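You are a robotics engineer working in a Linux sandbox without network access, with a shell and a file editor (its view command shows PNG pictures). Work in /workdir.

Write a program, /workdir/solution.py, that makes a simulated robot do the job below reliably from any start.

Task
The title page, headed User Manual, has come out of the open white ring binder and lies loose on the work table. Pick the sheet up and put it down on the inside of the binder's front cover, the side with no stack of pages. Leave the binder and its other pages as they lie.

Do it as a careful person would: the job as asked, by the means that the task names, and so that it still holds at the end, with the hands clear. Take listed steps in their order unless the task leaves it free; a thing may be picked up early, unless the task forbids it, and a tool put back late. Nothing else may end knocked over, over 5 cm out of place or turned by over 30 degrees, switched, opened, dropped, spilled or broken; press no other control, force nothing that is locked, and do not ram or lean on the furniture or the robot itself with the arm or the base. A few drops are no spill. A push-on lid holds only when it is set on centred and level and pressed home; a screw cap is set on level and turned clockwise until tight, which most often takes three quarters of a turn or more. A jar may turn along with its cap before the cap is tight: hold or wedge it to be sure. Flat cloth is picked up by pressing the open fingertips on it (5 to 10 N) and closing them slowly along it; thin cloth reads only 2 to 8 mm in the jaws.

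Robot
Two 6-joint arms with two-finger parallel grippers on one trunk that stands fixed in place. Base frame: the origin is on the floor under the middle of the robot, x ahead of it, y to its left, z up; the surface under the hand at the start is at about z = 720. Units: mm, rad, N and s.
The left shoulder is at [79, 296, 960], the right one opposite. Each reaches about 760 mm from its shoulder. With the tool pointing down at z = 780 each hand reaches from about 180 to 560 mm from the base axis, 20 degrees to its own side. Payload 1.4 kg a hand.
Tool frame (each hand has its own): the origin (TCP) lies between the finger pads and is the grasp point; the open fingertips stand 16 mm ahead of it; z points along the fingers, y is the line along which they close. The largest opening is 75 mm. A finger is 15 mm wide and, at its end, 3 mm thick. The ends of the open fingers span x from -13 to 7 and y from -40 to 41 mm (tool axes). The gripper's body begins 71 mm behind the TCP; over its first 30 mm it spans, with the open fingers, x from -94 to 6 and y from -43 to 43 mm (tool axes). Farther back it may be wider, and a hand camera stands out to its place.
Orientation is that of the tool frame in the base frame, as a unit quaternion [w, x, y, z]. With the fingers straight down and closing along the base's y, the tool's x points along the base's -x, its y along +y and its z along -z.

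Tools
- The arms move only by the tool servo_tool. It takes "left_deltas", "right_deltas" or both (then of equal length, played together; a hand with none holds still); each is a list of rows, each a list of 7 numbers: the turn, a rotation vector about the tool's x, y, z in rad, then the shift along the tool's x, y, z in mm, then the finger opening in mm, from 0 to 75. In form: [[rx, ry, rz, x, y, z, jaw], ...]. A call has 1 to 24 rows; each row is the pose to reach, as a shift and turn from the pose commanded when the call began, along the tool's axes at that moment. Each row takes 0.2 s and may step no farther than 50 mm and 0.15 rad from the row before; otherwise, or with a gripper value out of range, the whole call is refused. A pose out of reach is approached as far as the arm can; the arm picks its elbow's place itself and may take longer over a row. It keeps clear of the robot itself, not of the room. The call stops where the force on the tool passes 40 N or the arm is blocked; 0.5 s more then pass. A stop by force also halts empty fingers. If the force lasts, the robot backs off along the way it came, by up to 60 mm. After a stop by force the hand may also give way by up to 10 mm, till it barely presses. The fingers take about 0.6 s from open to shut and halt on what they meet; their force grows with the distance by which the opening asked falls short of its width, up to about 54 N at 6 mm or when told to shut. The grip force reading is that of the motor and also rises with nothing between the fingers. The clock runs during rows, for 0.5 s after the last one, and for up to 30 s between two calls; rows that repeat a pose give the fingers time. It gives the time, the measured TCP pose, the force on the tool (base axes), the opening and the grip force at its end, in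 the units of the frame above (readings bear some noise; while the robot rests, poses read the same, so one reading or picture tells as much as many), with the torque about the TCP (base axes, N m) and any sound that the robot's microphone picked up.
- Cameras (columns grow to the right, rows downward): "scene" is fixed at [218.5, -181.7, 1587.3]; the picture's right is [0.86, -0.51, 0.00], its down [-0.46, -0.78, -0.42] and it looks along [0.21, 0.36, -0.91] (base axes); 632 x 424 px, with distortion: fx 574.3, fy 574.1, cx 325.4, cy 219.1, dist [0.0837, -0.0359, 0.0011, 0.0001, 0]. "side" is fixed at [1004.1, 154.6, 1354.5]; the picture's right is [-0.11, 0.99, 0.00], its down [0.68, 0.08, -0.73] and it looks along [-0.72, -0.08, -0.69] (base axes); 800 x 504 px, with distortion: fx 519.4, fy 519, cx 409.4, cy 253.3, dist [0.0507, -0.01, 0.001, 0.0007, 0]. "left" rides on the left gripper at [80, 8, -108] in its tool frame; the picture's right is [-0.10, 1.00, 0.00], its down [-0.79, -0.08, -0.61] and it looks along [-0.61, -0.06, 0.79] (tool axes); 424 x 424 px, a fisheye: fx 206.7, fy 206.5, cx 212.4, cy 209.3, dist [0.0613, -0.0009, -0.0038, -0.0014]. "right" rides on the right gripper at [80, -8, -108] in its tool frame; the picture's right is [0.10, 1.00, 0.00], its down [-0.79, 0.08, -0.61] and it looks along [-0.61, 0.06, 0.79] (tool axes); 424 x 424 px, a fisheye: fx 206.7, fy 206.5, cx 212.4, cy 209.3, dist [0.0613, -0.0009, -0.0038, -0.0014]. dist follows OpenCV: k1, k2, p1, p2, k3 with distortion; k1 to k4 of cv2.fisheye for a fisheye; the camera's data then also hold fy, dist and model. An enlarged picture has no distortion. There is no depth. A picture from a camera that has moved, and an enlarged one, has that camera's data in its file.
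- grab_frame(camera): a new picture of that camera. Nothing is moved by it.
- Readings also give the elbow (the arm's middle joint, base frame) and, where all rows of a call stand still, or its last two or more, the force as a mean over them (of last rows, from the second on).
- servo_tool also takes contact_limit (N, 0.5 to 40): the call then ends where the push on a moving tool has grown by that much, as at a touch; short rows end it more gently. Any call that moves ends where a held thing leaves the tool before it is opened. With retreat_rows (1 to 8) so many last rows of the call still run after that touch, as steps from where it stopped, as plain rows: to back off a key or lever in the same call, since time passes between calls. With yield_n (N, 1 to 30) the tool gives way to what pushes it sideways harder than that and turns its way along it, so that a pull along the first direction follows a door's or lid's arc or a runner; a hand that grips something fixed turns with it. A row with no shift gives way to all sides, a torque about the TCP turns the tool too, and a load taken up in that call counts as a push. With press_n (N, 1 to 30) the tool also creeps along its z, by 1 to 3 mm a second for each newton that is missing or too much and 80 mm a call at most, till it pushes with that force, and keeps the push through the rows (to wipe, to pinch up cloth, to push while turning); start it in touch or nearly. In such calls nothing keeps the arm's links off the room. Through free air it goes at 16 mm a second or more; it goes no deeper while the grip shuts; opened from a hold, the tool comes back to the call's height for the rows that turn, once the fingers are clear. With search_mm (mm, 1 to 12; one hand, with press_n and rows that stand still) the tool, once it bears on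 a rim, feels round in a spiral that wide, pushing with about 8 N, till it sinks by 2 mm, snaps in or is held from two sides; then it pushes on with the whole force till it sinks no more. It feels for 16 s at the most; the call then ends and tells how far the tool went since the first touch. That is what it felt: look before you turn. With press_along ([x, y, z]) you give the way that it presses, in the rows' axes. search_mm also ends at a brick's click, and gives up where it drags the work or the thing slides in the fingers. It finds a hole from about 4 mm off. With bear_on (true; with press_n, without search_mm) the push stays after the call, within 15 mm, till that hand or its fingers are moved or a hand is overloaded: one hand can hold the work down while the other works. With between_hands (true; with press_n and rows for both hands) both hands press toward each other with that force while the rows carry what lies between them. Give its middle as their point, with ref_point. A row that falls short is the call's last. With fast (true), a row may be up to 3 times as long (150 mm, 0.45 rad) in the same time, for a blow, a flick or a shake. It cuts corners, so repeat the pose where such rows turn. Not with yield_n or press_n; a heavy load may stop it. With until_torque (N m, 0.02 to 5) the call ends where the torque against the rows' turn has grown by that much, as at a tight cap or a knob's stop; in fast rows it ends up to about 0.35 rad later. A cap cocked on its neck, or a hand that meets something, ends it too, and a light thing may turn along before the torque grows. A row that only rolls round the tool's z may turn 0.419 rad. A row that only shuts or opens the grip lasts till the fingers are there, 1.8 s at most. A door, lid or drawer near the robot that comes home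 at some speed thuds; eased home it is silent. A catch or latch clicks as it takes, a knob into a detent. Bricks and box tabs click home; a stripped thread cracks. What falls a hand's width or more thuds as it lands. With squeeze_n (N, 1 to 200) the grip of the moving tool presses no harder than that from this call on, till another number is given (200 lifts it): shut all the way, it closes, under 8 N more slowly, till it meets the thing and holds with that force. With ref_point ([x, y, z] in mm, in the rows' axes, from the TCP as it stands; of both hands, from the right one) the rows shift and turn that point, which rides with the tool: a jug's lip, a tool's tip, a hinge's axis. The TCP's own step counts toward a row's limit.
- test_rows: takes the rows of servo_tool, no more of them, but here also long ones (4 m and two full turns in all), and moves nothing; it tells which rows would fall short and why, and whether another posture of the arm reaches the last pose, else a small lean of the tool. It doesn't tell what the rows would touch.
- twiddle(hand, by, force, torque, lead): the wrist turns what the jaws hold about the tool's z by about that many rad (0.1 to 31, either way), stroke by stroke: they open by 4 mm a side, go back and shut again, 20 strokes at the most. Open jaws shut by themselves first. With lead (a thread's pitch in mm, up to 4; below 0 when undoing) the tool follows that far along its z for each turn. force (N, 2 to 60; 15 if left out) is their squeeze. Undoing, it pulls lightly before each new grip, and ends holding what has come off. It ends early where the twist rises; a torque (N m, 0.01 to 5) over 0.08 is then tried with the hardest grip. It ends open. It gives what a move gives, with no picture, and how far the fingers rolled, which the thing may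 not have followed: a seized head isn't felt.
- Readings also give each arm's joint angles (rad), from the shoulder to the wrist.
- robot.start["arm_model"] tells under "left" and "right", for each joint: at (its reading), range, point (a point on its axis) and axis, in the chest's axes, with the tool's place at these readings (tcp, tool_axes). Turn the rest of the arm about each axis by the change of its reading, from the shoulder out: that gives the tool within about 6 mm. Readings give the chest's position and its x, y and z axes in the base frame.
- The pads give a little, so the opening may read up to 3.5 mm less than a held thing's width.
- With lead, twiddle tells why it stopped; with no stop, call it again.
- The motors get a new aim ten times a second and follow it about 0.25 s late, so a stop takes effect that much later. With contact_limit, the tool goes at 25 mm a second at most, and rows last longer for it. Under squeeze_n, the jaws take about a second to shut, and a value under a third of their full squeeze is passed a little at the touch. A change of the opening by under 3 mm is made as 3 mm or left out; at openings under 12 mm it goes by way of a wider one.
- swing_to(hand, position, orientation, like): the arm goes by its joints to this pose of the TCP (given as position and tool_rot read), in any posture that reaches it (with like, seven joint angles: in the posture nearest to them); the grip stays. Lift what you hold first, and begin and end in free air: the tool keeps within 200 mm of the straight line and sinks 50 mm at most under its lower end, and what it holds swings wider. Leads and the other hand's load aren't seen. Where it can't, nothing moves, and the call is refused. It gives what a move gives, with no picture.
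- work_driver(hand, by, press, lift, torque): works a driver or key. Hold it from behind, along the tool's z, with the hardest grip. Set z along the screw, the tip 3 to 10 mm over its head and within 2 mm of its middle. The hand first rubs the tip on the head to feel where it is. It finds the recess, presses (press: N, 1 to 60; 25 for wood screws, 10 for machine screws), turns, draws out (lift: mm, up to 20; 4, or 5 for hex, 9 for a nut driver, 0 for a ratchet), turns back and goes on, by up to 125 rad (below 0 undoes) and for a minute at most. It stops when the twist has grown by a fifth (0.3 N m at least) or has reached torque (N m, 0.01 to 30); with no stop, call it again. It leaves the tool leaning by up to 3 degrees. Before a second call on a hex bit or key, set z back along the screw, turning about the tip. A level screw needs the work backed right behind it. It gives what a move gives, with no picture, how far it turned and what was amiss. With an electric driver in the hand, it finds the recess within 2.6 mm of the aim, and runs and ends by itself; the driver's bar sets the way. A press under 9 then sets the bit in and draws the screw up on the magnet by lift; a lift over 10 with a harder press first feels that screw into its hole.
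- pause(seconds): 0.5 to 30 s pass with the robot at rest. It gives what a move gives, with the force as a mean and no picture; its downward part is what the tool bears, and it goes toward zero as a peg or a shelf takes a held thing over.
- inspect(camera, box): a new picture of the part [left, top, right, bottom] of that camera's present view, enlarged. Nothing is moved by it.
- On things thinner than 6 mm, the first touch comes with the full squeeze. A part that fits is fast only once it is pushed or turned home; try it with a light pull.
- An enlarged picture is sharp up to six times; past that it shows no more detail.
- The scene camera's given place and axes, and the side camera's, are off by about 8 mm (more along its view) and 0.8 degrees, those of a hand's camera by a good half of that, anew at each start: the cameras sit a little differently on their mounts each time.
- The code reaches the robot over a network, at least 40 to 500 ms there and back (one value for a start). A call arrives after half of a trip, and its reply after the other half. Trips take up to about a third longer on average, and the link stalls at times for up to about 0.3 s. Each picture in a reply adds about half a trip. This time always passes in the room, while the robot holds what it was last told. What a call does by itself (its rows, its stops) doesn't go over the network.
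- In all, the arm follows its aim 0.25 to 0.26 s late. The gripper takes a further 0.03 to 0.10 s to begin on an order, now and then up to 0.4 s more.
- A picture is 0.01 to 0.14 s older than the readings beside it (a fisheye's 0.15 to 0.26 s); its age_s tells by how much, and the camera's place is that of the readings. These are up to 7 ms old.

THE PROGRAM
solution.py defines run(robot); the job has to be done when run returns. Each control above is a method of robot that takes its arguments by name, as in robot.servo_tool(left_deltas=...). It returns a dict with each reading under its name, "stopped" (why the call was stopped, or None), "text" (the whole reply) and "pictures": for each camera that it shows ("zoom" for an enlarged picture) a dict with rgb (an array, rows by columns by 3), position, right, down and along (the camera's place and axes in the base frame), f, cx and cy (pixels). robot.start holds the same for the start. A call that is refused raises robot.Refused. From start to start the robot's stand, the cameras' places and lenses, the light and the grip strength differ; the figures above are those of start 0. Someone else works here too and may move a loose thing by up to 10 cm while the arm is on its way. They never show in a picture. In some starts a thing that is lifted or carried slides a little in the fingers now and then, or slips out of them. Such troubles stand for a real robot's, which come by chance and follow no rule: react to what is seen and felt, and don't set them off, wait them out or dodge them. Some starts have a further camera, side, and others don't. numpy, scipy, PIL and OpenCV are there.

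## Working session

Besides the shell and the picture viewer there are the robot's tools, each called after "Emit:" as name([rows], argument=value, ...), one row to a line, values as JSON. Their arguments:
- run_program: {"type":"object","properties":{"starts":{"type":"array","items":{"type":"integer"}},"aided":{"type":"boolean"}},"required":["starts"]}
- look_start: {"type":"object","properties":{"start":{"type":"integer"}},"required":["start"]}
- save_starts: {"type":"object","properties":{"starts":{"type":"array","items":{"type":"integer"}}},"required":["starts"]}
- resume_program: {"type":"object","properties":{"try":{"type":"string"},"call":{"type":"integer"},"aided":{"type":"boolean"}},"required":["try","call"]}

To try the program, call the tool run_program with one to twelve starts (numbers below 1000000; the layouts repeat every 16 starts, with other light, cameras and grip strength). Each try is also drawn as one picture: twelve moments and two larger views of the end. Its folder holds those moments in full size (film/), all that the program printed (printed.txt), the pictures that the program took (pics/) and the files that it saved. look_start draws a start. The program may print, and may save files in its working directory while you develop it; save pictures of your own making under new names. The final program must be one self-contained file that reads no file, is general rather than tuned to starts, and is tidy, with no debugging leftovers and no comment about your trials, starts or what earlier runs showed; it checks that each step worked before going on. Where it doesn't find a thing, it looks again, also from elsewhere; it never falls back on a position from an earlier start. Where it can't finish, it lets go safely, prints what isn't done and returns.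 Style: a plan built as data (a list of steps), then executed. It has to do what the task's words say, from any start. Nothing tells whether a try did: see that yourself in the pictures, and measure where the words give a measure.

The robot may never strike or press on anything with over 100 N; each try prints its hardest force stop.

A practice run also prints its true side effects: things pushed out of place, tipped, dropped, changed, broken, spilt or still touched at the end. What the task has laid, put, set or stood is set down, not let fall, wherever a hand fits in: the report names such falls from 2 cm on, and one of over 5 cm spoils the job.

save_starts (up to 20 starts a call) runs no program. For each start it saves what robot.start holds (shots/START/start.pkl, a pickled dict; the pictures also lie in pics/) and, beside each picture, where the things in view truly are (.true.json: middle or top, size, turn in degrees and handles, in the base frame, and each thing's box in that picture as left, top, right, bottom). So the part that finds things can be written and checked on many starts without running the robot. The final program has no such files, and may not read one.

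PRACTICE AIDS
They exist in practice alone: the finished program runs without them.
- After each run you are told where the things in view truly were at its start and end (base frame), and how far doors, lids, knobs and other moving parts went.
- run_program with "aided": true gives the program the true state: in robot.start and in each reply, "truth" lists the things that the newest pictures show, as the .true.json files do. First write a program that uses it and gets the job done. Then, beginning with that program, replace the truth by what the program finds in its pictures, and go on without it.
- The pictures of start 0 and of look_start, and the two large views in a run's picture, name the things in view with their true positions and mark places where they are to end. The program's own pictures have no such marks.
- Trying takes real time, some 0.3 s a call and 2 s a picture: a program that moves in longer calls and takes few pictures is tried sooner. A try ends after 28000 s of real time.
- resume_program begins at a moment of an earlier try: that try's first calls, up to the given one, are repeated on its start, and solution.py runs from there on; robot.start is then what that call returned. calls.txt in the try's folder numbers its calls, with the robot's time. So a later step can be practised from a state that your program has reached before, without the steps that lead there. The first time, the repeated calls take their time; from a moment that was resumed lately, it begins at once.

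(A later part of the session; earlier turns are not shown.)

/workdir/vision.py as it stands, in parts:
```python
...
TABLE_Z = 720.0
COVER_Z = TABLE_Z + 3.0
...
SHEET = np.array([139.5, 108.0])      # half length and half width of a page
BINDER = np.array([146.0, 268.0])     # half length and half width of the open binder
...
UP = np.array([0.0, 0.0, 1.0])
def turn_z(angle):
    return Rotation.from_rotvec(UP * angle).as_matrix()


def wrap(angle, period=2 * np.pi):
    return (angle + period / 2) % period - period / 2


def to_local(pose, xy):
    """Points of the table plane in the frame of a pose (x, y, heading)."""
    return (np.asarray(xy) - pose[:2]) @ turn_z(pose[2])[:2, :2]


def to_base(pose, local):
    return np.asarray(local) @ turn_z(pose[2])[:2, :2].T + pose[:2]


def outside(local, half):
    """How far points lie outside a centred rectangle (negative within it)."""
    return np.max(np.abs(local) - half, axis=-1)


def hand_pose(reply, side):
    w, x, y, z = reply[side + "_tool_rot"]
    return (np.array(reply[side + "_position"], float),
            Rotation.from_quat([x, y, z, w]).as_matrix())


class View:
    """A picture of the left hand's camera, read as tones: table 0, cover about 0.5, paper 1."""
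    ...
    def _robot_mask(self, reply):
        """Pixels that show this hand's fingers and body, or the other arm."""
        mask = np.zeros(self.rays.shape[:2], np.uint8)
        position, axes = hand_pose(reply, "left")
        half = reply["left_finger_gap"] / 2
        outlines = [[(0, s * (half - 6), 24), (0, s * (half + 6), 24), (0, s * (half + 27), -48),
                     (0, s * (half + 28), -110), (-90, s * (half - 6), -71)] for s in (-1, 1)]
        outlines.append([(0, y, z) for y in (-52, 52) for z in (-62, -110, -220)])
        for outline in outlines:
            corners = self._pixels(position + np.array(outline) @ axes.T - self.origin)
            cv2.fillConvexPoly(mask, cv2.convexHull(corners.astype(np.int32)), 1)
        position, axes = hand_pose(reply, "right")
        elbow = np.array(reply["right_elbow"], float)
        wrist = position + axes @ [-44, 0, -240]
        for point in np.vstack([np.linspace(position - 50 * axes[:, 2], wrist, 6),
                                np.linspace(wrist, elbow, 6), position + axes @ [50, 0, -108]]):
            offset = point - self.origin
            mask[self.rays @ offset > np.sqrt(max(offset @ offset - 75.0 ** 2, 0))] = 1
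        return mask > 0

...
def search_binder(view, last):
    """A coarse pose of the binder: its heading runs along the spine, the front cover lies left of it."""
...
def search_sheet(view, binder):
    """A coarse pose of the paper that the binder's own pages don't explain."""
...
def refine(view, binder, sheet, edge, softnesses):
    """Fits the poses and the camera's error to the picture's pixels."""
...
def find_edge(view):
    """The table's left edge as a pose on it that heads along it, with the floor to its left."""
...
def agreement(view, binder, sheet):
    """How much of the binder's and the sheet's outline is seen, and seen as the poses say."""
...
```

View /workdir/start0/pics/000_side.png

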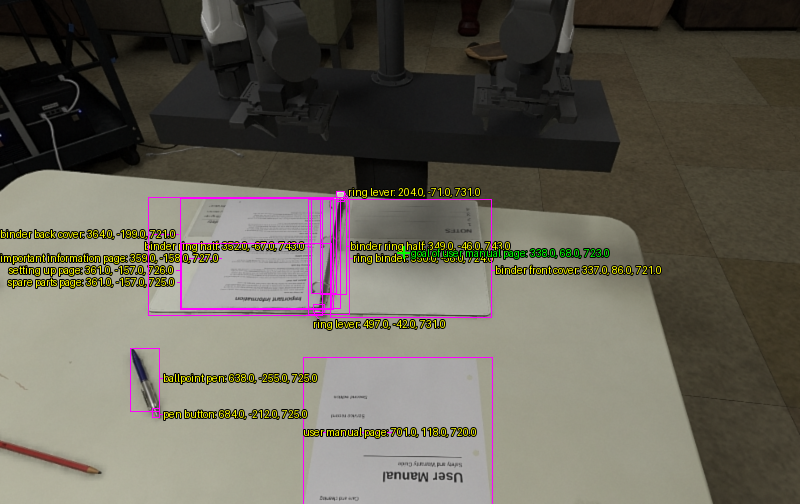

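View /workdir/start0/pics/000_left.png

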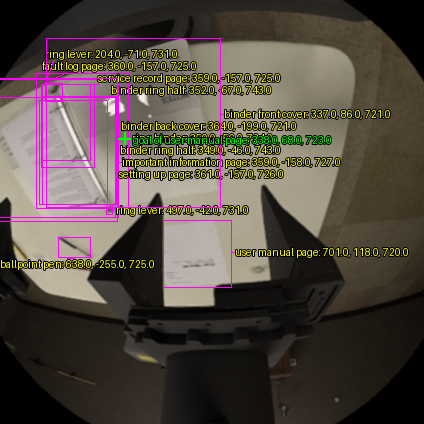

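```bash
cd /workdir && ls runs runs/* | head -60; cat col.py; python -c "
import json;d=json.load(open('shots/0/pics/000_side.true.json')) if __import__('os').path.exists('shots/0/pics/000_side.true.json') else None;print(json.dumps(d)[:3000])"; ls shots/0 shots/0/pics; nproc
```

```text
runs:
002_start1
003_start1
004_start1
005_start1
007_start3

runs/002_start1:
calls.txt
film
film.png
pics
printed.txt
solution.py

runs/003_start1:
calls.txt
film
film.png
pics
printed.txt
solution.py

runs/004_start1:
calls.txt
film
film.png
pics
printed.txt
solution.py

runs/005_start1:
calls.txt
film
film.png
pics
printed.txt
solution.py

runs/007_start3:
calls.txt
film
film.png
pics
printed.txt
solution.py
from lib import *
import pickle,json,glob,sys
from PIL import Image
def things(s):
    th={}
    for f in glob.glob(f'shots/{s}/pics/*.true.json'):
        for t in json.load(open(f))['things']: th[t['name']]=t
    return th
def chroma(im):
    f=cv2.GaussianBlur(im.astype(np.float32),(0,0),1.2)+4
    l=np.log(f); return l[...,2]-.35*l[...,0]-.65*l[...,1], f.mean(-1)
if __name__=='__main__':
  tiles=[]
  for s in range(16):
    d=pickle.load(open(f'shots/{s}/start.pkl','rb'))
    c=['scene','left','right','side'][s%4] if s<8 else ['left','right'][s%2]
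    im=top_view(d['pictures'][c],mm=2.5)
    ch,lu=chroma(im)
    m=np.median(ch[lu>.6*np.percentile(lu,90)])
    g=np.clip((ch-m)*700+70,0,255).astype(np.uint8); g[lu<25]=0
    cv2.putText(g,f'{s} {c}',(5,15),0,.5,255)
    tiles.append(g)
  Image.fromarray(np.vstack([np.hstack(tiles[i:i+4]) for i in range(0,16,4)])).save('m.png')
{"time_s": 0.0, "things": [{"name": "user manual page", "centre": [701.0, 118.0, 720.0], "corners": [[552.0, 203.0, 720.0], [574.0, -12.0, 720.0], [851.0, 17.0, 720.0], [829.0, 232.0, 720.0]], "top_z": 721.0, "own_corners": [[552.0, 203.0, 720.0], [574.0, -12.0, 720.0], [851.0, 17.0, 720.0], [829.0, 232.0, 720.0]], "lies_open": 1.0, "box": [303, 357, 492, 510]}, {"name": "open front cover of the binder", "top": [338.0, 68.0, 723.0], "size": [220.0, 280.0], "yaw": 96.0}, {"name": "binder ring half", "centre": [352.0, -67.0, 743.0], "moves": "turns", "axis": [1.0, 0.1, 0.0], "pivot": [351.0, -65.0, 726.0], "now": -0.0, "shut_open": [0.0, 20.0], "box": [311, 197, 336, 293]}, {"name": "binder ring half", "centre": [349.0, -46.0, 743.0], "moves": "turns", "axis": [-1.0, -0.1, 0.0], "pivot": [350.0, -47.0, 726.0], "now": -0.0, "shut_open": [0.0, 20.0], "box": [320, 197, 346, 294]}, {"name": "ring binder", "centre": [350.0, -56.0, 724.0], "size": [34.0, 292.0, 8.0], "yaw": 96.0, "tilt": 0, "foot_top_z": [720.0, 729.0], "box": [308, 199, 349, 314]}, {"name": "important information page", "centre": [359.0, -158.0, 727.0], "corners": [[211.0, -71.0, 732.0], [231.0, -286.0, 725.0], [509.0, -261.0, 725.0], [489.0, -46.0, 732.0]], "top_z": 732.0, "own_corners": [[211.0, -71.0, 732.0], [231.0, -286.0, 725.0], [509.0, -261.0, 725.0], [489.0, -46.0, 732.0]], "lies_open": 1.0, "box": [180, 197, 340, 308]}, {"name": "setting up page", "centre": [361.0, -157.0, 726.0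], "corners": [[212.0, -72.0, 731.0], [233.0, -287.0, 725.0], [511.0, -259.0, 725.0], [490.0, -44.0, 731.0]], "top_z": 731.0, "own_corners": [[212.0, -72.0, 731.0], [233.0, -287.0, 725.0], [511.0, -259.0, 725.0], [490.0, -44.0, 731.0]], "lies_open": 1.0, "box": [180, 198, 333, 309]}, {"name": "service record page", "centre": [359.0, -157.0, 725.0], "corners": [[212.0, -70.0, 731.0], [231.0, -285.0, 724.0], [509.0, -260.0, 724.0], [489.0, -45.0, 730.0]], "top_z": 731.0, "own_corners": [[212.0, -70.0, 731.0], [231.0, -285.0, 724.0], [509.0, -260.0, 724.0], [489.0, -45.0, 730.0]], "lies_open": 1.0}, {"name": "spare parts page", "centre": [361.0, -157.0, 725.0], "corners": [[212.0, -72.0, 730.0], [234.0, -287.0, 724.0], [512.0, -258.0, 724.0], [490.0, -43.0, 730.0]], "top_z": 731.0, "own_corners": [[212.0, -72.0, 730.0], [234.0, -287.0, 724.0], [512.0, -258.0, 724.0], [490.0, -43.0, 730.0]], "lies_open": 1.0, "box": [181, 243, 331, 309]}, {"name": "fault log page", "centre": [360.0, -157.0, 725.0], "corners": [[211.0, -70.0, 729.0], [231.0, -285.0, 724.0], [509.0, -260.0, 724.0], [489.0, -45.0, 729.0]], "top_z": 730.0, "own_corners": [[211.0, -70.0, 729.0], [231.0, -285.0, 724.0], [509.0, -260.0, 724.0], [489.0, -45.0, 729.0]], "lies_open": 1.0}, {"name": "ring lever", "centre": [204.0, -71.0, 731.0], "handles": [[200.0, -71.0, 734.0]], "moves": "turns", "axis": [0.1, -1.0, 0.0], "pivot": [210.0, -70.0, 725.0], "now": -0.0, "shut_open": [0.0, 40.0], "box": [336, 191, 344, 201]}, {"name": "binder back cover"
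shots/0:
pics
start.pkl

shots/0/pics:
000_left.json
000_left.png
000_left.true.json
000_right.json
000_right.png
000_right.true.json
000_scene.json
000_scene.png
000_scene.true.json
000_side.json
000_side.png
000_side.true.json
2
```

```bash
cd /workdir && sed -i 's/(0, s \* (half - 6), 24), (0, s \* (half + 6), 24)/(0, s * (half - 6), 36), (0, s * (half + 6), 36)/' vision.py && cat > motion.py <<'EOF'


SHOULDER = np.array([60.0, 300.0])    # the upright axis of the left arm
FINGERTIP = 16.0                      # from the TCP to the ends of the fingers
DOWN = np.diag([-1.0, 1.0, -1.0])


def leaning(yaw, lean):
    """Tool axes with the fingers down, leaning forward toward a compass direction."""
    return Rotation.from_euler("ZY", [yaw, -lean]).as_matrix() @ DOWN


def edgewise(heading, tilt, slant):
    """Tool axes with one finger above the other, pointing to the right of a heading and down."""
    roll = Rotation.from_euler("ZX", [heading, tilt - np.pi / 2]).as_matrix()
    return roll @ DOWN @ Rotation.from_euler("y", slant).as_matrix()


def bearing(xy):
    """Direction and distance of a point from the left arm's upright axis."""
    x, y = np.moveaxis(np.asarray(xy)[..., :2] - SHOULDER, -1, 0)
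    return np.arctan2(y, x), np.hypot(x, y)


class Arm:
    """One arm, with the pose that it was last told to take."""

    def __init__(self, robot, side):
        self.robot, self.side = robot, side
        self.reply = robot.start
        self.aim = self.pose
        self.jaw = min(self.gap, 75.0)

    @property
    def pose(self):
        return hand_pose(self.reply, self.side)

    @property
    def gap(self):
        return self.reply[self.side + "_finger_gap"]

    def _row(self, position, axes, jaw):
        origin, frame = self.aim
        turn = Rotation.from_matrix(frame.T @ axes).as_rotvec()
        return [float(v) for v in (*turn, *((position - origin) @ frame), jaw)]

    def reaches(self, poses):
        rows = [self._row(*pose, self.jaw) for pose in poses]
        return "fall short" not in self.robot.test_rows(**{self.side + "_deltas": rows})["text"]

    def follow(self, poses, step=30.0, jaw=None, least_rows=1):
        """Goes through (position, axes) poses by steps of so many mm; False if that was cut short."""
        path, (origin, frame) = [], self.aim
        for position, axes in poses:
            shift, turn = position - origin, Rotation.from_matrix(frame.T @ axes).as_rotvec()
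            count = max(least_rows, np.linalg.norm(shift) / step,
                        np.linalg.norm(turn) / min(0.13, step / 200))
            path += [(origin + f * shift, frame @ Rotation.from_rotvec(f * turn).as_matrix())
                     for f in np.linspace(0, 1, int(np.ceil(count)) + 1)[1:]]
            origin, frame = position, axes
        jaws = np.linspace(self.jaw, self.jaw if jaw is None else jaw, len(path) + 1)[1:]
        for first in range(0, len(path), 24):
            part = list(zip(path, jaws))[first:first + 24]
            rows = [self._row(*pose, opening) for pose, opening in part]
            self.reply = self.robot.servo_tool(**{self.side + "_deltas": rows})
            self.aim, self.jaw = part[-1]
            if self.reply["stopped"] or "out of reach" in self.reply["text"]:
                self.aim = self.pose
                return False
        return True

    def go(self, position, axes=None, **options):
        return self.follow([(np.array(position, float), self.aim[1] if axes is None else axes)],
                           **options)

    def shift(self, by, **options):
        return self.go(self.aim[0] + by, **options)

    def settle(self, position):
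        """Makes up for the soft joints till the TCP reads this position."""
        for _ in range(3):
            error = position - self.pose[0]
            if np.linalg.norm(error) < 3 or not self.shift(np.clip(error, -20, 20), step=8):
                break
EOF
cat > job.py <<'EOF'


VIEW_Z = TABLE_Z + 230.0
CARRY_HEADING = np.radians(42)        # of the sheet where it is taken, from the table's edge
GRIP_X = 495.0
GRIP_ALONG = 15.0                     # where on its left side the sheet is taken
GRIP_DEPTH = 18.0
OVERHANG = 45.0
GOAL = np.array([0.0, 135.0])         # the sheet's middle in the binder's frame
# The hand's way while the sheet unrolls from its free edge: distance, height, tilt in degrees.
ARC = np.array([[60, 245, 50], [80, 205, 50], [103, 175, 47], [135, 140, 42], [168, 98, 36],
                [189, 55, 30], [197, 25, 27]], float)


class Failed(Exception):
    """A step didn't have the effect that it should have."""


def require(condition, complaint):
    if not condition:
        raise Failed(complaint)


def outline(pose, half):
    """Points all round a rectangle."""
    t = np.linspace(-1, 1, 15)
    one = np.ones_like(t)
    unit = np.concatenate([np.stack(p, -1) for p in ((t, one), (t, -one), (one, t), (-one, t))])
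    return to_base(pose, unit * half)


def nearest_heading(pose, heading):
    """The same rectangle, described by that one of its two headings which is nearer to this one."""
    return np.append(pose[:2], heading + wrap(pose[2] - heading, np.pi))


def relative(frame, pose):
    return np.append(to_local(frame, pose[:2]), wrap(pose[2] - frame[2], np.pi))


def absolute(frame, pose):
    return np.append(to_base(frame, pose[:2]), frame[2] + pose[2])


class Job:
    def __init__(self, robot):
        self.robot = robot
        self.left, self.right = Arm(robot, "left"), Arm(robot, "right")
        self.binder = self.sheet = self.edge = None
        self.cover = None
        self.grip = None

    # Looking

    def picture(self):
        reply = self.robot.grab_frame(camera="left")
        return View(reply["pictures"]["left"], reply)

    def rise(self):
        position = self.left.aim[0]
        if position[2] < TABLE_Z + 90:
            self.left.go([*position[:2], TABLE_Z + 100], step=15)

    def view_from(self, xy, yaw_offset=0.0):
        """Takes a picture with this point of the table in clear view."""
        yaw, distance = bearing(xy)
        radius = np.clip(distance - 30, 300, 520)
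        lean = np.radians(np.clip((distance - 470) / 10, 0, 20))
        position = [*(SHOULDER + radius * turn_z(yaw)[:2, 0]), VIEW_Z]
        self.rise()
        self.left.go(position, leaning(yaw + yaw_offset, lean), jaw=0, step=40)
        self.left.shift(np.zeros(3))
        return self.picture()

    def read(self, view, whole):
        binder = self.binder
        if whole:
            binder = refine(view, search_binder(view, self.binder), None, None, [14, 6])[0]
        sheet = search_sheet(view, binder)
        binder, sheet = refine(view, binder, sheet, find_edge(view), [14, 8, 5, 3])
        return binder, nearest_heading(sheet, np.radians(30)), find_edge(view), agreement(view, binder, sheet)

    def survey(self):
        for xy in ([450, 230], [480, 100], [480, 380], [400, 150], [600, 200]):
            view = self.view_from(np.array(xy, float))
            binder, sheet, edge, seen = self.read(view, True)
            if seen["binder"][0] > 0.3 and seen["binder"][1] > 0.85:
                self.binder = binder
                self.edge = self.edge if edge is None else edge
                if seen["sheet"][0] > 0.5 and seen["sheet"][1] > 0.85 and self.edge is not None:
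                    self.sheet = sheet
                    return
        raise Failed("the binder, the sheet and the table's edge were not all found")

    def look_at_sheet(self):
        for yaw_offset in (0.0, 0.4, -0.4):
            view = self.view_from(self.sheet[:2], yaw_offset)
            binder, sheet, edge, seen = self.read(view, False)
            if seen["sheet"][0] > 0.5 and seen["sheet"][1] > 0.85:
                self.sheet = sheet
                if seen["binder"][0] > 0.15 and seen["binder"][1] > 0.85:
                    self.binder = binder
                self.edge = self.edge if edge is None else edge
                return
        raise Failed("the sheet is not where it was")

    def look_at_cover(self):
        for yaw_offset in (0.0, 0.4, -0.4):
            view = self.view_from(to_base(self.binder, [40, 110]), yaw_offset)
            binder, sheet, _, seen = self.read(view, True)
            if seen["binder"][0] > 0.3 and seen["binder"][1] > 0.85:
                self.binder = self.cover = binder
                return sheet if seen["sheet"][0] > 0.5 and seen["sheet"][1] > 0.85 else None
        raise Failed("the binder is not where it was")

    # Sliding

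    def clearance(self, sheet):
        return outside(to_local(self.binder, outline(sheet, SHEET)), BINDER).min()

    def sheet_path(self, target):
        """Poses from the sheet's to the target that keep it off the binder's rim."""
        path = np.linspace(self.sheet, target, 2 + int(np.linalg.norm(target[:2] - self.sheet[:2]) / 40))
        wanted = min(35.0, self.clearance(path[0]), self.clearance(path[-1]))
        for pose in path[1:-1] if wanted > 0 else []:
            away = (pose[:2] - self.binder[:2]) / np.linalg.norm(pose[:2] - self.binder[:2])
            while self.clearance(pose) < wanted:
                pose[:2] += 3 * away
        return path

    def finger_spot(self, path):
        """The point of the sheet to press on: near its middle, in reach and always over the table."""
        spots = np.stack(np.meshgrid(np.linspace(-1, 1, 21), np.linspace(-1, 1, 15)), -1)
        spots = spots.reshape(-1, 2) * (SHEET - 35)
        tips = np.array([to_base(pose, spots) for pose in path])
        distance = bearing(tips)[1].max(0)
        beyond = np.maximum(to_local(self.edge, tips)[..., 1].max(0) + 50, 0)
        best = np.argmin(np.linalg.norm(spots, axis=1) + 3 * np.maximum(distance - 560, 0) + 10 * beyond)
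        return tips[:, best], distance[best]

    def slide(self, target, surface):
        """Presses the shut fingertips on the sheet and moves it toward a pose."""
        path = self.sheet_path(target)
        tips, distance = self.finger_spot(path)
        turns = path[:, 2] - path[0, 2]
        yaw = np.mean((bearing(tips)[0] - turns)[[0, -1]])
        lean = np.radians(np.clip((distance - 465) / 4.4, 10, 38))
        frames = [leaning(yaw + turn, lean) for turn in turns]
        poses = [(np.append(tip, surface) - FINGERTIP * axes[:, 2], axes) for tip, axes in zip(tips, frames)]
        hand, (touch, axes) = self.left, poses[0]
        require(hand.go(touch + 90 * UP, axes), "the hand can't get over the sheet")
        self.picture()
        hand.shift((touch - hand.pose[0]) * [1, 1, 0] - 65 * UP, step=12)
        slack = hand.aim[0] - hand.pose[0]
        depth = 18.0
        hand.go(touch + slack - depth * UP, step=6)
        self.picture()
        require(hand.follow([(p + slack - depth * UP, a) for p, a in poses[1:]], step=10, least_rows=3),
                "the slide was cut short")
        hand.shift((depth + 25) * UP, step=7)
        self.sheet = target

    def edge_pose(self):
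        """Where the sheet can be taken by its faces: turned, its left side out over the table's edge."""
        heading = self.edge[2] + CARRY_HEADING
        along = to_local(self.edge, [GRIP_X, self.edge[1]])[0]
        grip = absolute(self.edge, [along, OVERHANG, CARRY_HEADING])
        return np.append(to_base(grip, [-GRIP_ALONG, -SHEET[1]]), heading)

    def slide_to_edge(self):
        for _ in range(7):
            self.look_at_sheet()
            target = self.edge_pose()
            grip, wanted = (to_base(pose, [GRIP_ALONG, SHEET[1]]) for pose in (self.sheet, target))
            along, out, turn = *(to_local(self.edge, grip) - to_local(self.edge, wanted)), self.sheet[2] - target[2]
            if abs(along) < 25 and -8 < out < 15 and abs(turn) < np.radians(8):
                return
            if np.linalg.norm(self.sheet[:2] - target[:2]) > 170:
                target = target + [60, -70, 0]
            self.slide(target, TABLE_Z)
        raise Failed("the sheet did not come to lie over the table's edge")

    # Carrying

    def arc(self, sheet, rows):
        """Hand poses that hold the left side of a sheet whose right side stays at this pose's."""
        return [(np.append(to_base(sheet, [GRIP_ALONG, distance - SHEET[1]]), TABLE_Z + height),
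                 edgewise(sheet[2], np.radians(tilt), self.grip)) for distance, height, tilt in rows]

    def take(self):
        self.look_at_cover()
        self.look_at_sheet()
        hand, sheet = self.left, self.sheet
        self.grip = np.radians(np.clip(np.degrees(sheet[2]) - 62, -28, -8))
        (position, axes), = self.arc(sheet, [[2 * SHEET[1] - GRIP_DEPTH, 0, 30]])
        back = turn_z(sheet[2]) @ [-20, 55, 0]
        require(hand.go(position + back + 110 * UP, axes, jaw=75), "the hand can't get beside the sheet")
        hand.go(position + back + 5 * UP, step=20)
        hand.settle(position + back)
        hand.shift(-back, step=10)
        hand.settle(position)
        self.picture()
        hand.shift(15 * UP, jaw=0, least_rows=8)
        hand.shift(np.zeros(3), least_rows=2)
        require(hand.gap > 0.5, "the fingers shut on nothing")

    def lift(self):
        self.left.follow(self.arc(self.sheet, ARC[-2::-1] + [0, 12, 0]), step=20)
        require(self.left.gap > 0.5, "the sheet slipped out")

    def lay(self):
        hand = self.left
        goal = absolute(self.cover, [GOAL[0], GOAL[1] + 10, 0])
        poses = self.arc(goal, ARC)
        hand.go(poses[0][0] + 15 * UP, poses[0][1], step=25)
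        require(hand.gap > 0.5, "the sheet slipped out")
        hand.shift(-15 * UP, step=8)
        slack = hand.aim[0] - hand.pose[0]
        hand.follow([(p + slack, a) for p, a in poses[1:]], step=15)
        require(hand.gap > 0.5, "the sheet slipped out")
        hand.settle(poses[-1][0] - 10 * UP)
        self.sheet = goal

    def let_go(self):
        hand = self.left
        hand.shift(6 * UP, jaw=16, least_rows=4)
        hand.shift(turn_z(self.sheet[2]) @ [-10, 60, 12], step=10)
        hand.shift(turn_z(self.sheet[2]) @ [0, 20, 80], step=20)

    def straighten(self):
        for _ in range(5):
            sheet = self.look_at_cover()
            require(sheet is not None, "the sheet is not seen on the cover")
            self.sheet = sheet
            along, across, turn = relative(self.binder, sheet) - [*GOAL, 0]
            if abs(along) < 6 and abs(across) < 8 and abs(turn) < np.radians(2.5):
                return
            self.slide(absolute(self.binder, [*GOAL, 0]), COVER_Z)
        raise Failed("the sheet does not lie square on the cover")

    def park_right(self):
        self.right.go([250, -420, 980], DOWN, step=45)


def run(robot):
    job = Job(robot)
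    for step in (job.park_right, job.survey, job.slide_to_edge, job.take, job.lift, job.lay, job.let_go, job.straighten):
        print("STEP", step.__name__)
        try:
            step()
        except Failed as failure:
            print("FAILED", failure)
            return
EOF
cat > debug.py <<'EOF'


# ---- debug wrapper
import pickle, re, sys, time
from PIL import Image
_log = open("log.txt", "w")
def _p(*a):
    print(*a, file=_log); _log.flush()
def _f(p):
    return "None" if p is None else f"({p[0]:.0f} {p[1]:.0f} {np.degrees(p[2]):.1f})"
def _truth(reply):
    out = {}
    for t in reply.get("truth") or []:
        if t["name"] == "user manual page":
            C = np.array(t["own_corners"]); a = (C[2] - C[1]) + (C[3] - C[0])
            out["sheet"] = np.array([*C.mean(0)[:2], np.arctan2(a[1], a[0])]); out["C"] = C; out["top"] = t["top_z"]; out["open"] = t["lies_open"]
        if t["name"] == "ring binder":
            out["binder"] = np.array([*t["centre"][:2], np.radians(t["yaw"] - 90.4)])
    return out
_follow = Arm.follow
def _follow2(self, poses, **kw):
    ok = _follow(self, poses, **kw); r = self.reply; t = _truth(r); s = self.side
    caller = sys._getframe(1)
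    while caller.f_code.co_name in ("go", "shift"): caller = caller.f_back
    extra = [l for l in r["text"].split("\n") if not re.match(r"(left_|right_|chest |time_s)[\w ]*:|(left|right) joints allow", l)]
    _p(f"  {caller.f_code.co_name} t={r['time_s']} aim={self.aim[0].round().tolist()} off={(self.pose[0]-self.aim[0]).round().tolist()} F={np.round(r[s+'_force']).tolist()} gap={self.gap}",
       f"S={_f(t['sheet'])} z={t['C'][:,2].astype(int).tolist()} top={t['top']:.0f} open={t['open']}" if "sheet" in t else "", "" if ok else f"CUT q={r[s+'_joint angles']}", r["stopped"] or "", extra or "")
    return ok
Arm.follow = _follow2
_n = [0]
def _picture(self):
    reply = self.robot.grab_frame(camera="left")
    _n[0] += 1
    keep = {k: v for k, v in reply.items() if k != "text"}
    keep["job"] = {k: getattr(self, k) for k in ("binder", "sheet", "edge")}; keep["caller"] = sys._getframe(1).f_code.co_name + "/" + sys._getframe(2).f_code.co_name
    pickle.dump(keep, open(f"v{_n[0]:02d}.pkl", "wb"))
    v = View(reply["pictures"]["left"], reply); v.t = _truth(reply); v.n = _n[0]
    return v
Job.picture = _picture
_read = Job.read
def _read2(self, view, *a):
    out = _read(self, view, *a); b, s, e, seen = out; t = view.t
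    _p(f"LOOK {view.n} {sys._getframe(1).f_code.co_name} B={_f(b)} S={_f(s)} rel={_f(relative(b,s))} E={_f(e)}", {k: np.round(x, 2).tolist() for k, x in seen.items()}, "err", np.degrees(view.error[:2]).round(1).tolist(), view.error[2].round(1),
       "| dB", _f(b - t["binder"]) if "binder" in t else "", "dS", _f(s - t["sheet"]) if "sheet" in t else "", "truerel", _f(relative(t["binder"], t["sheet"])) if "sheet" in t and "binder" in t else "")
    return out
Job.read = _read2
EOF
cat vision.py motion.py job.py debug.py > solution.py && python -c "import ast;ast.parse(open('solution.py').read())"
```

```text
(no output)
```

Emit:
run_program(starts=[0], aided=true)

```text
start 0: the program crashed; ended at 5 s after 4 calls; force stops 0; side effects: none; picture: runs/008_start0/film.png
truly, at the start (base frame, mm): user manual page middle [701.0, 118.0, 720.0], its own corners [[552.0, 203.0, 720.0], [574.0, -12.0, 720.0], [851.0, 17.0, 720.0], [829.0, 232.0, 720.0]], 100% lying open; open front cover of the binder top [338.0, 68.0, 723.0], turned 96.0 degrees; binder ring half middle [352.0, -67.0, 743.0], turned to -0.0 degrees (shut 0.0, open 20.0); binder ring half middle [349.0, -46.0, 743.0], turned to -0.0 degrees (shut 0.0, open 20.0); ring binder middle [350.0, -56.0, 724.0], turned 96.0 degrees; important information page middle [359.0, -158.0, 727.0], its own corners [[211.0, -71.0, 732.0], [231.0, -286.0, 725.0], [509.0, -261.0, 725.0], [489.0, -46.0, 732.0]], 100% lying open; setting up page middle [361.0, -157.0, 726.0], its own corners [[212.0, -72.0, 731.0], [233.0, -287.0, 725.0], [511.0, -259.0, 725.0], [490.0, -44.0, 731.0]], 100% lying open; service record page middle [359.0, -157.0, 725.0], its own corners [[212.0, -70.0, 731.0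], [231.0, -285.0, 724.0], [509.0, -260.0, 724.0], [489.0, -45.0, 730.0]], 100% lying open; spare parts page middle [361.0, -157.0, 725.0], its own corners [[212.0, -72.0, 730.0], [234.0, -287.0, 724.0], [512.0, -258.0, 724.0], [490.0, -43.0, 730.0]], 100% lying open; fault log page middle [360.0, -157.0, 725.0], its own corners [[211.0, -70.0, 729.0], [231.0, -285.0, 724.0], [509.0, -260.0, 724.0], [489.0, -45.0, 729.0]], 100% lying open; ring lever middle [204.0, -71.0, 731.0], turned to -0.0 degrees (shut 0.0, open 40.0); binder back cover middle [364.0, -199.0, 721.0], turned to 0.0 degrees (shut 97.0, open 0.0); ring lever middle [497.0, -42.0, 731.0], turned to -0.0 degrees (shut 0.0, open 40.0); binder front cover middle [337.0, 86.0, 721.0], turned to 0.0 degrees (shut 97.0, open 0.0); ballpoint pen middle [638.0, -255.0, 725.0], turned 41.0 degrees; pen button middle [684.0, -212.0, 725.0], slid to -0.0 (shut 0.0, open 6.0)
truly, at the end (base frame, mm): user manual page middle [701.0, 118.0, 720.0], its own corners [[552.0, 203.0, 720.0], [574.0, -12.0, 720.0], [851.0, 17.0, 720.0], [829.0, 232.0, 720.0]], 100% lying open; open front cover of the binder top [338.0, 68.0, 723.0], turned 96.0 degrees; binder front cover middle [337.0, 86.0, 721.0], turned to 0.0 degrees (shut 97.0, open 0.0); binder ring half middle [349.0, -46.0, 743.0], turned to -0.0 degrees (shut 0.0, open 20.0); binder back cover middle [364.0, -199.0, 721.0], turned to 0.0 degrees (shut 97.0, open 0.0); ring lever middle [497.0, -42.0, 731.0], turned to -0.0 degrees (shut 0.0, open 40.0); binder ring half middle [352.0, -67.0, 743.0], turned to -0.0 degrees (shut 0.0, open 20.0); important information page middle [359.0, -158.0, 727.0], its own corners [[211.0, -71.0, 732.0], [231.0, -286.0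, 725.0], [509.0, -261.0, 725.0], [489.0, -46.0, 732.0]], 100% lying open; setting up page middle [361.0, -157.0, 726.0], its own corners [[212.0, -72.0, 731.0], [233.0, -287.0, 725.0], [511.0, -259.0, 725.0], [490.0, -44.0, 731.0]], 100% lying open; service record page middle [359.0, -157.0, 725.0], its own corners [[212.0, -70.0, 731.0], [231.0, -285.0, 724.0], [509.0, -260.0, 724.0], [489.0, -45.0, 730.0]], 100% lying open; daily checks page middle [360.0, -157.0, 726.0], its own corners [[212.0, -71.0, 731.0], [233.0, -286.0, 724.0], [510.0, -259.0, 724.0], [490.0, -44.0, 731.0]], 100% lying open; fault log page middle [360.0, -157.0, 725.0], its own corners [[211.0, -70.0, 729.0], [231.0, -285.0, 724.0], [509.0, -260.0, 724.0], [489.0, -45.0, 729.0]], 100% lying open; spare parts page middle [361.0, -157.0, 725.0], its own corners [[212.0, -72.0, 730.0], [234.0, -287.0, 724.0], [512.0, -258.0, 724.0], [490.0, -43.0, 730.0]], 100% lying open; ring binder middle [350.0, -56.0, 724.0], turned 96.0 degrees; eraser middle [500.0, -600.0, 726.0], turned 90.0 degrees; ring lever middle [204.0, -71.0, 731.0], turned to -0.0 degrees (shut 0.0, open 40.0)
truly, parts that move: binder ring half turns from 0 (shut) to 20 (open) degrees: -0 at the start, -0 to -0 on the way, -0 at the end; binder ring half turns from 0 (shut) to 20 (open) degrees: -0 at the start, -0 to -0 on the way, -0 at the end; ring lever turns from 0 (shut) to 40 (open) degrees: -0 at the start, -0 to -0 on the way, -0 at the end; binder back cover turns from 97 (shut) to 0 (open) degrees: 0 at the start, 0 to 0 on the way, 0 at the end; ring lever turns from 0 (shut) to 40 (open) degrees: -0 at the start, -0 to -0 on the way, -0 at the end; binder front cover turns from 97 (shut) to 0 (open) degrees: 0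 at the start, 0 to 0 on the way, 0 at the end; pen button slides from 0 (shut) to 6 (open) mm: -0 at the start, -0 to -0 on the way, -0 at the end
STEP park_right
STEP survey
Traceback (most recent call last):
  File "solution.py", line 602, in run
    step()
    ~~~~^^
  File "solution.py", line 437, in survey
    view = self.view_from(np.array(xy, float))
  File "solution.py", line 425, in view_from
    return self.picture()
           ~~~~~~~~~~~~^^
  File "solution.py", line 642, in _picture
    v = View(reply["pictures"]["left"], reply); v.t = _truth(reply); v.n = _n[0]
  File "solution.py", line 54, in __init__
    self.pivot = hand_pose(reply, "left")[0]
                 ~~~~~~~~~^^^^^^^^^^^^^^^
  File "solution.py", line 38, in hand_pose
    w, x, y, z = reply[side + "_tool_rot"]
                 ~~~~~^^^^^^^^^^^^^^^^^^^^
KeyError: 'left_tool_rot'
```

```bash
cd /workdir && python - <<'EOF'
s=open('job.py').read()
s=s.replace('''        reply = self.robot.grab_frame(camera="left")
        return View(reply["pictures"]["left"], reply)''','''        return View(self.robot.grab_frame(camera="left")["pictures"]["left"], self.left.reply)''')
open('job.py','w').write(s)
s=open('debug.py').read()
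s=s.replace('''    reply = self.robot.grab_frame(camera="left")
''','''    reply = {**self.left.reply, **self.robot.grab_frame(camera="left")}
''')
open('debug.py','w').write(s)
EOF
cat > mk.sh <<'EOF'
#!/bin/sh
cat vision.py motion.py job.py $1 > solution.py && python -c "import ast;ast.parse(open('solution.py').read())"
EOF
chmod +x mk.sh; ./mk.sh debug.py
```

```text
(no output)
```

Emit:
run_program(starts=[0], aided=true)

```text
start 0: the program ran to its end; ended at 241 s after 151 calls; force stops 0; side effects: none; picture: runs/009_start0/film.png
truly, at the start (base frame, mm): user manual page middle [701.0, 118.0, 720.0], its own corners [[552.0, 203.0, 720.0], [574.0, -12.0, 720.0], [851.0, 17.0, 720.0], [829.0, 232.0, 720.0]], 100% lying open; open front cover of the binder top [338.0, 68.0, 723.0], turned 96.0 degrees; binder ring half middle [352.0, -67.0, 743.0], turned to -0.0 degrees (shut 0.0, open 20.0); binder ring half middle [349.0, -46.0, 743.0], turned to -0.0 degrees (shut 0.0, open 20.0); ring binder middle [350.0, -56.0, 724.0], turned 96.0 degrees; important information page middle [359.0, -158.0, 727.0], its own corners [[211.0, -71.0, 732.0], [231.0, -286.0, 725.0], [509.0, -261.0, 725.0], [489.0, -46.0, 732.0]], 100% lying open; setting up page middle [361.0, -157.0, 726.0], its own corners [[212.0, -72.0, 731.0], [233.0, -287.0, 725.0], [511.0, -259.0, 725.0], [490.0, -44.0, 731.0]], 100% lying open; service record page middle [359.0, -157.0, 725.0], its own corners [[212.0, -70.0, 731.0], [231.0, -285.0, 724.0], [509.0, -260.0, 724.0], [489.0, -45.0, 730.0]], 100% lying open; spare parts page middle [361.0, -157.0, 725.0], its own corners [[212.0, -72.0, 730.0], [234.0, -287.0, 724.0], [512.0, -258.0, 724.0], [490.0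, -43.0, 730.0]], 100% lying open; fault log page middle [360.0, -157.0, 725.0], its own corners [[211.0, -70.0, 729.0], [231.0, -285.0, 724.0], [509.0, -260.0, 724.0], [489.0, -45.0, 729.0]], 100% lying open; ring lever middle [204.0, -71.0, 731.0], turned to -0.0 degrees (shut 0.0, open 40.0); binder back cover middle [364.0, -199.0, 721.0], turned to 0.0 degrees (shut 97.0, open 0.0); ring lever middle [497.0, -42.0, 731.0], turned to -0.0 degrees (shut 0.0, open 40.0); binder front cover middle [337.0, 86.0, 721.0], turned to 0.0 degrees (shut 97.0, open 0.0); ballpoint pen middle [638.0, -255.0, 725.0], turned 41.0 degrees; pen button middle [684.0, -212.0, 725.0], slid to -0.0 (shut 0.0, open 6.0)
truly, at the end (base frame, mm): user manual page middle [328.0, 80.0, 724.0], its own corners [[183.0, 172.0, 723.0], [196.0, -44.0, 723.0], [475.0, -27.0, 723.0], [461.0, 189.0, 723.0]], 100% lying open; open front cover of the binder top [338.0, 68.0, 723.0], turned 96.0 degrees; binder front cover middle [337.0, 86.0, 721.0], turned to 0.0 degrees (shut 97.0, open 0.0); binder ring half middle [349.0, -46.0, 743.0], turned to -0.0 degrees (shut 0.0, open 20.0); ring binder middle [351.0, -56.0, 724.0], turned 96.0 degrees; binder ring half middle [352.0, -67.0, 743.0], turned to -0.0 degrees (shut 0.0, open 20.0); ring lever middle [204.0, -71.0, 731.0], turned to -0.0 degrees (shut 0.0, open 40.0); ring lever middle [497.0, -42.0, 731.0], turned to -0.0 degrees (shut 0.0, open 40.0); fault log page middle [360.0, -157.0, 725.0], its own corners [[211.0, -70.0, 729.0], [231.0, -285.0, 724.0], [509.0, -260.0, 724.0], [489.0, -45.0, 729.0]], 100% lying open; spare parts page middle [361.0, -157.0, 725.0], its own corners [[212.0, -72.0, 730.0], [234.0, -287.0, 724.0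], [512.0, -258.0, 724.0], [490.0, -43.0, 730.0]], 100% lying open; service record page middle [359.0, -157.0, 725.0], its own corners [[212.0, -70.0, 731.0], [231.0, -285.0, 724.0], [509.0, -260.0, 724.0], [489.0, -45.0, 730.0]], 100% lying open; daily checks page middle [360.0, -157.0, 726.0], its own corners [[212.0, -71.0, 731.0], [233.0, -286.0, 724.0], [510.0, -259.0, 724.0], [490.0, -45.0, 731.0]], 100% lying open; setting up page middle [361.0, -157.0, 726.0], its own corners [[212.0, -72.0, 731.0], [233.0, -287.0, 725.0], [511.0, -259.0, 725.0], [490.0, -44.0, 732.0]], 100% lying open; important information page middle [359.0, -158.0, 727.0], its own corners [[211.0, -71.0, 732.0], [231.0, -286.0, 726.0], [509.0, -261.0, 725.0], [489.0, -46.0, 732.0]], 100% lying open; binder back cover middle [364.0, -199.0, 721.0], turned to 0.0 degrees (shut 97.0, open 0.0); eraser middle [500.0, -600.0, 726.0], turned 90.0 degrees
truly, parts that move: binder ring half turns from 0 (shut) to 20 (open) degrees: -0 at the start, -0 to -0 on the way, -0 at the end; binder ring half turns from 0 (shut) to 20 (open) degrees: -0 at the start, -0 to -0 on the way, -0 at the end; ring lever turns from 0 (shut) to 40 (open) degrees: -0 at the start, -0 to -0 on the way, -0 at the end; binder back cover turns from 97 (shut) to 0 (open) degrees: 0 at the start, -0.1 to 0 on the way, 0 at the end; ring lever turns from 0 (shut) to 40 (open) degrees: -0 at the start, -0 to -0 on the way, -0 at the end; binder front cover turns from 97 (shut) to 0 (open) degrees: 0 at the start, 0 to 0.1 on the way, 0 at the end; pen button slides from 0 (shut) to 6 (open) mm: -0 at the start, -0 to -0 on the way, -0 at the end; ring lever turns from 0 (shut) to 40 (open) degrees: -0 at the start, -0 to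 -0 on the way, -0 at the end
STEP park_right
STEP survey
STEP slide_to_edge
STEP take
STEP lift
STEP lay
STEP let_go
STEP straighten
FAILED the sheet does not lie square on the cover
```

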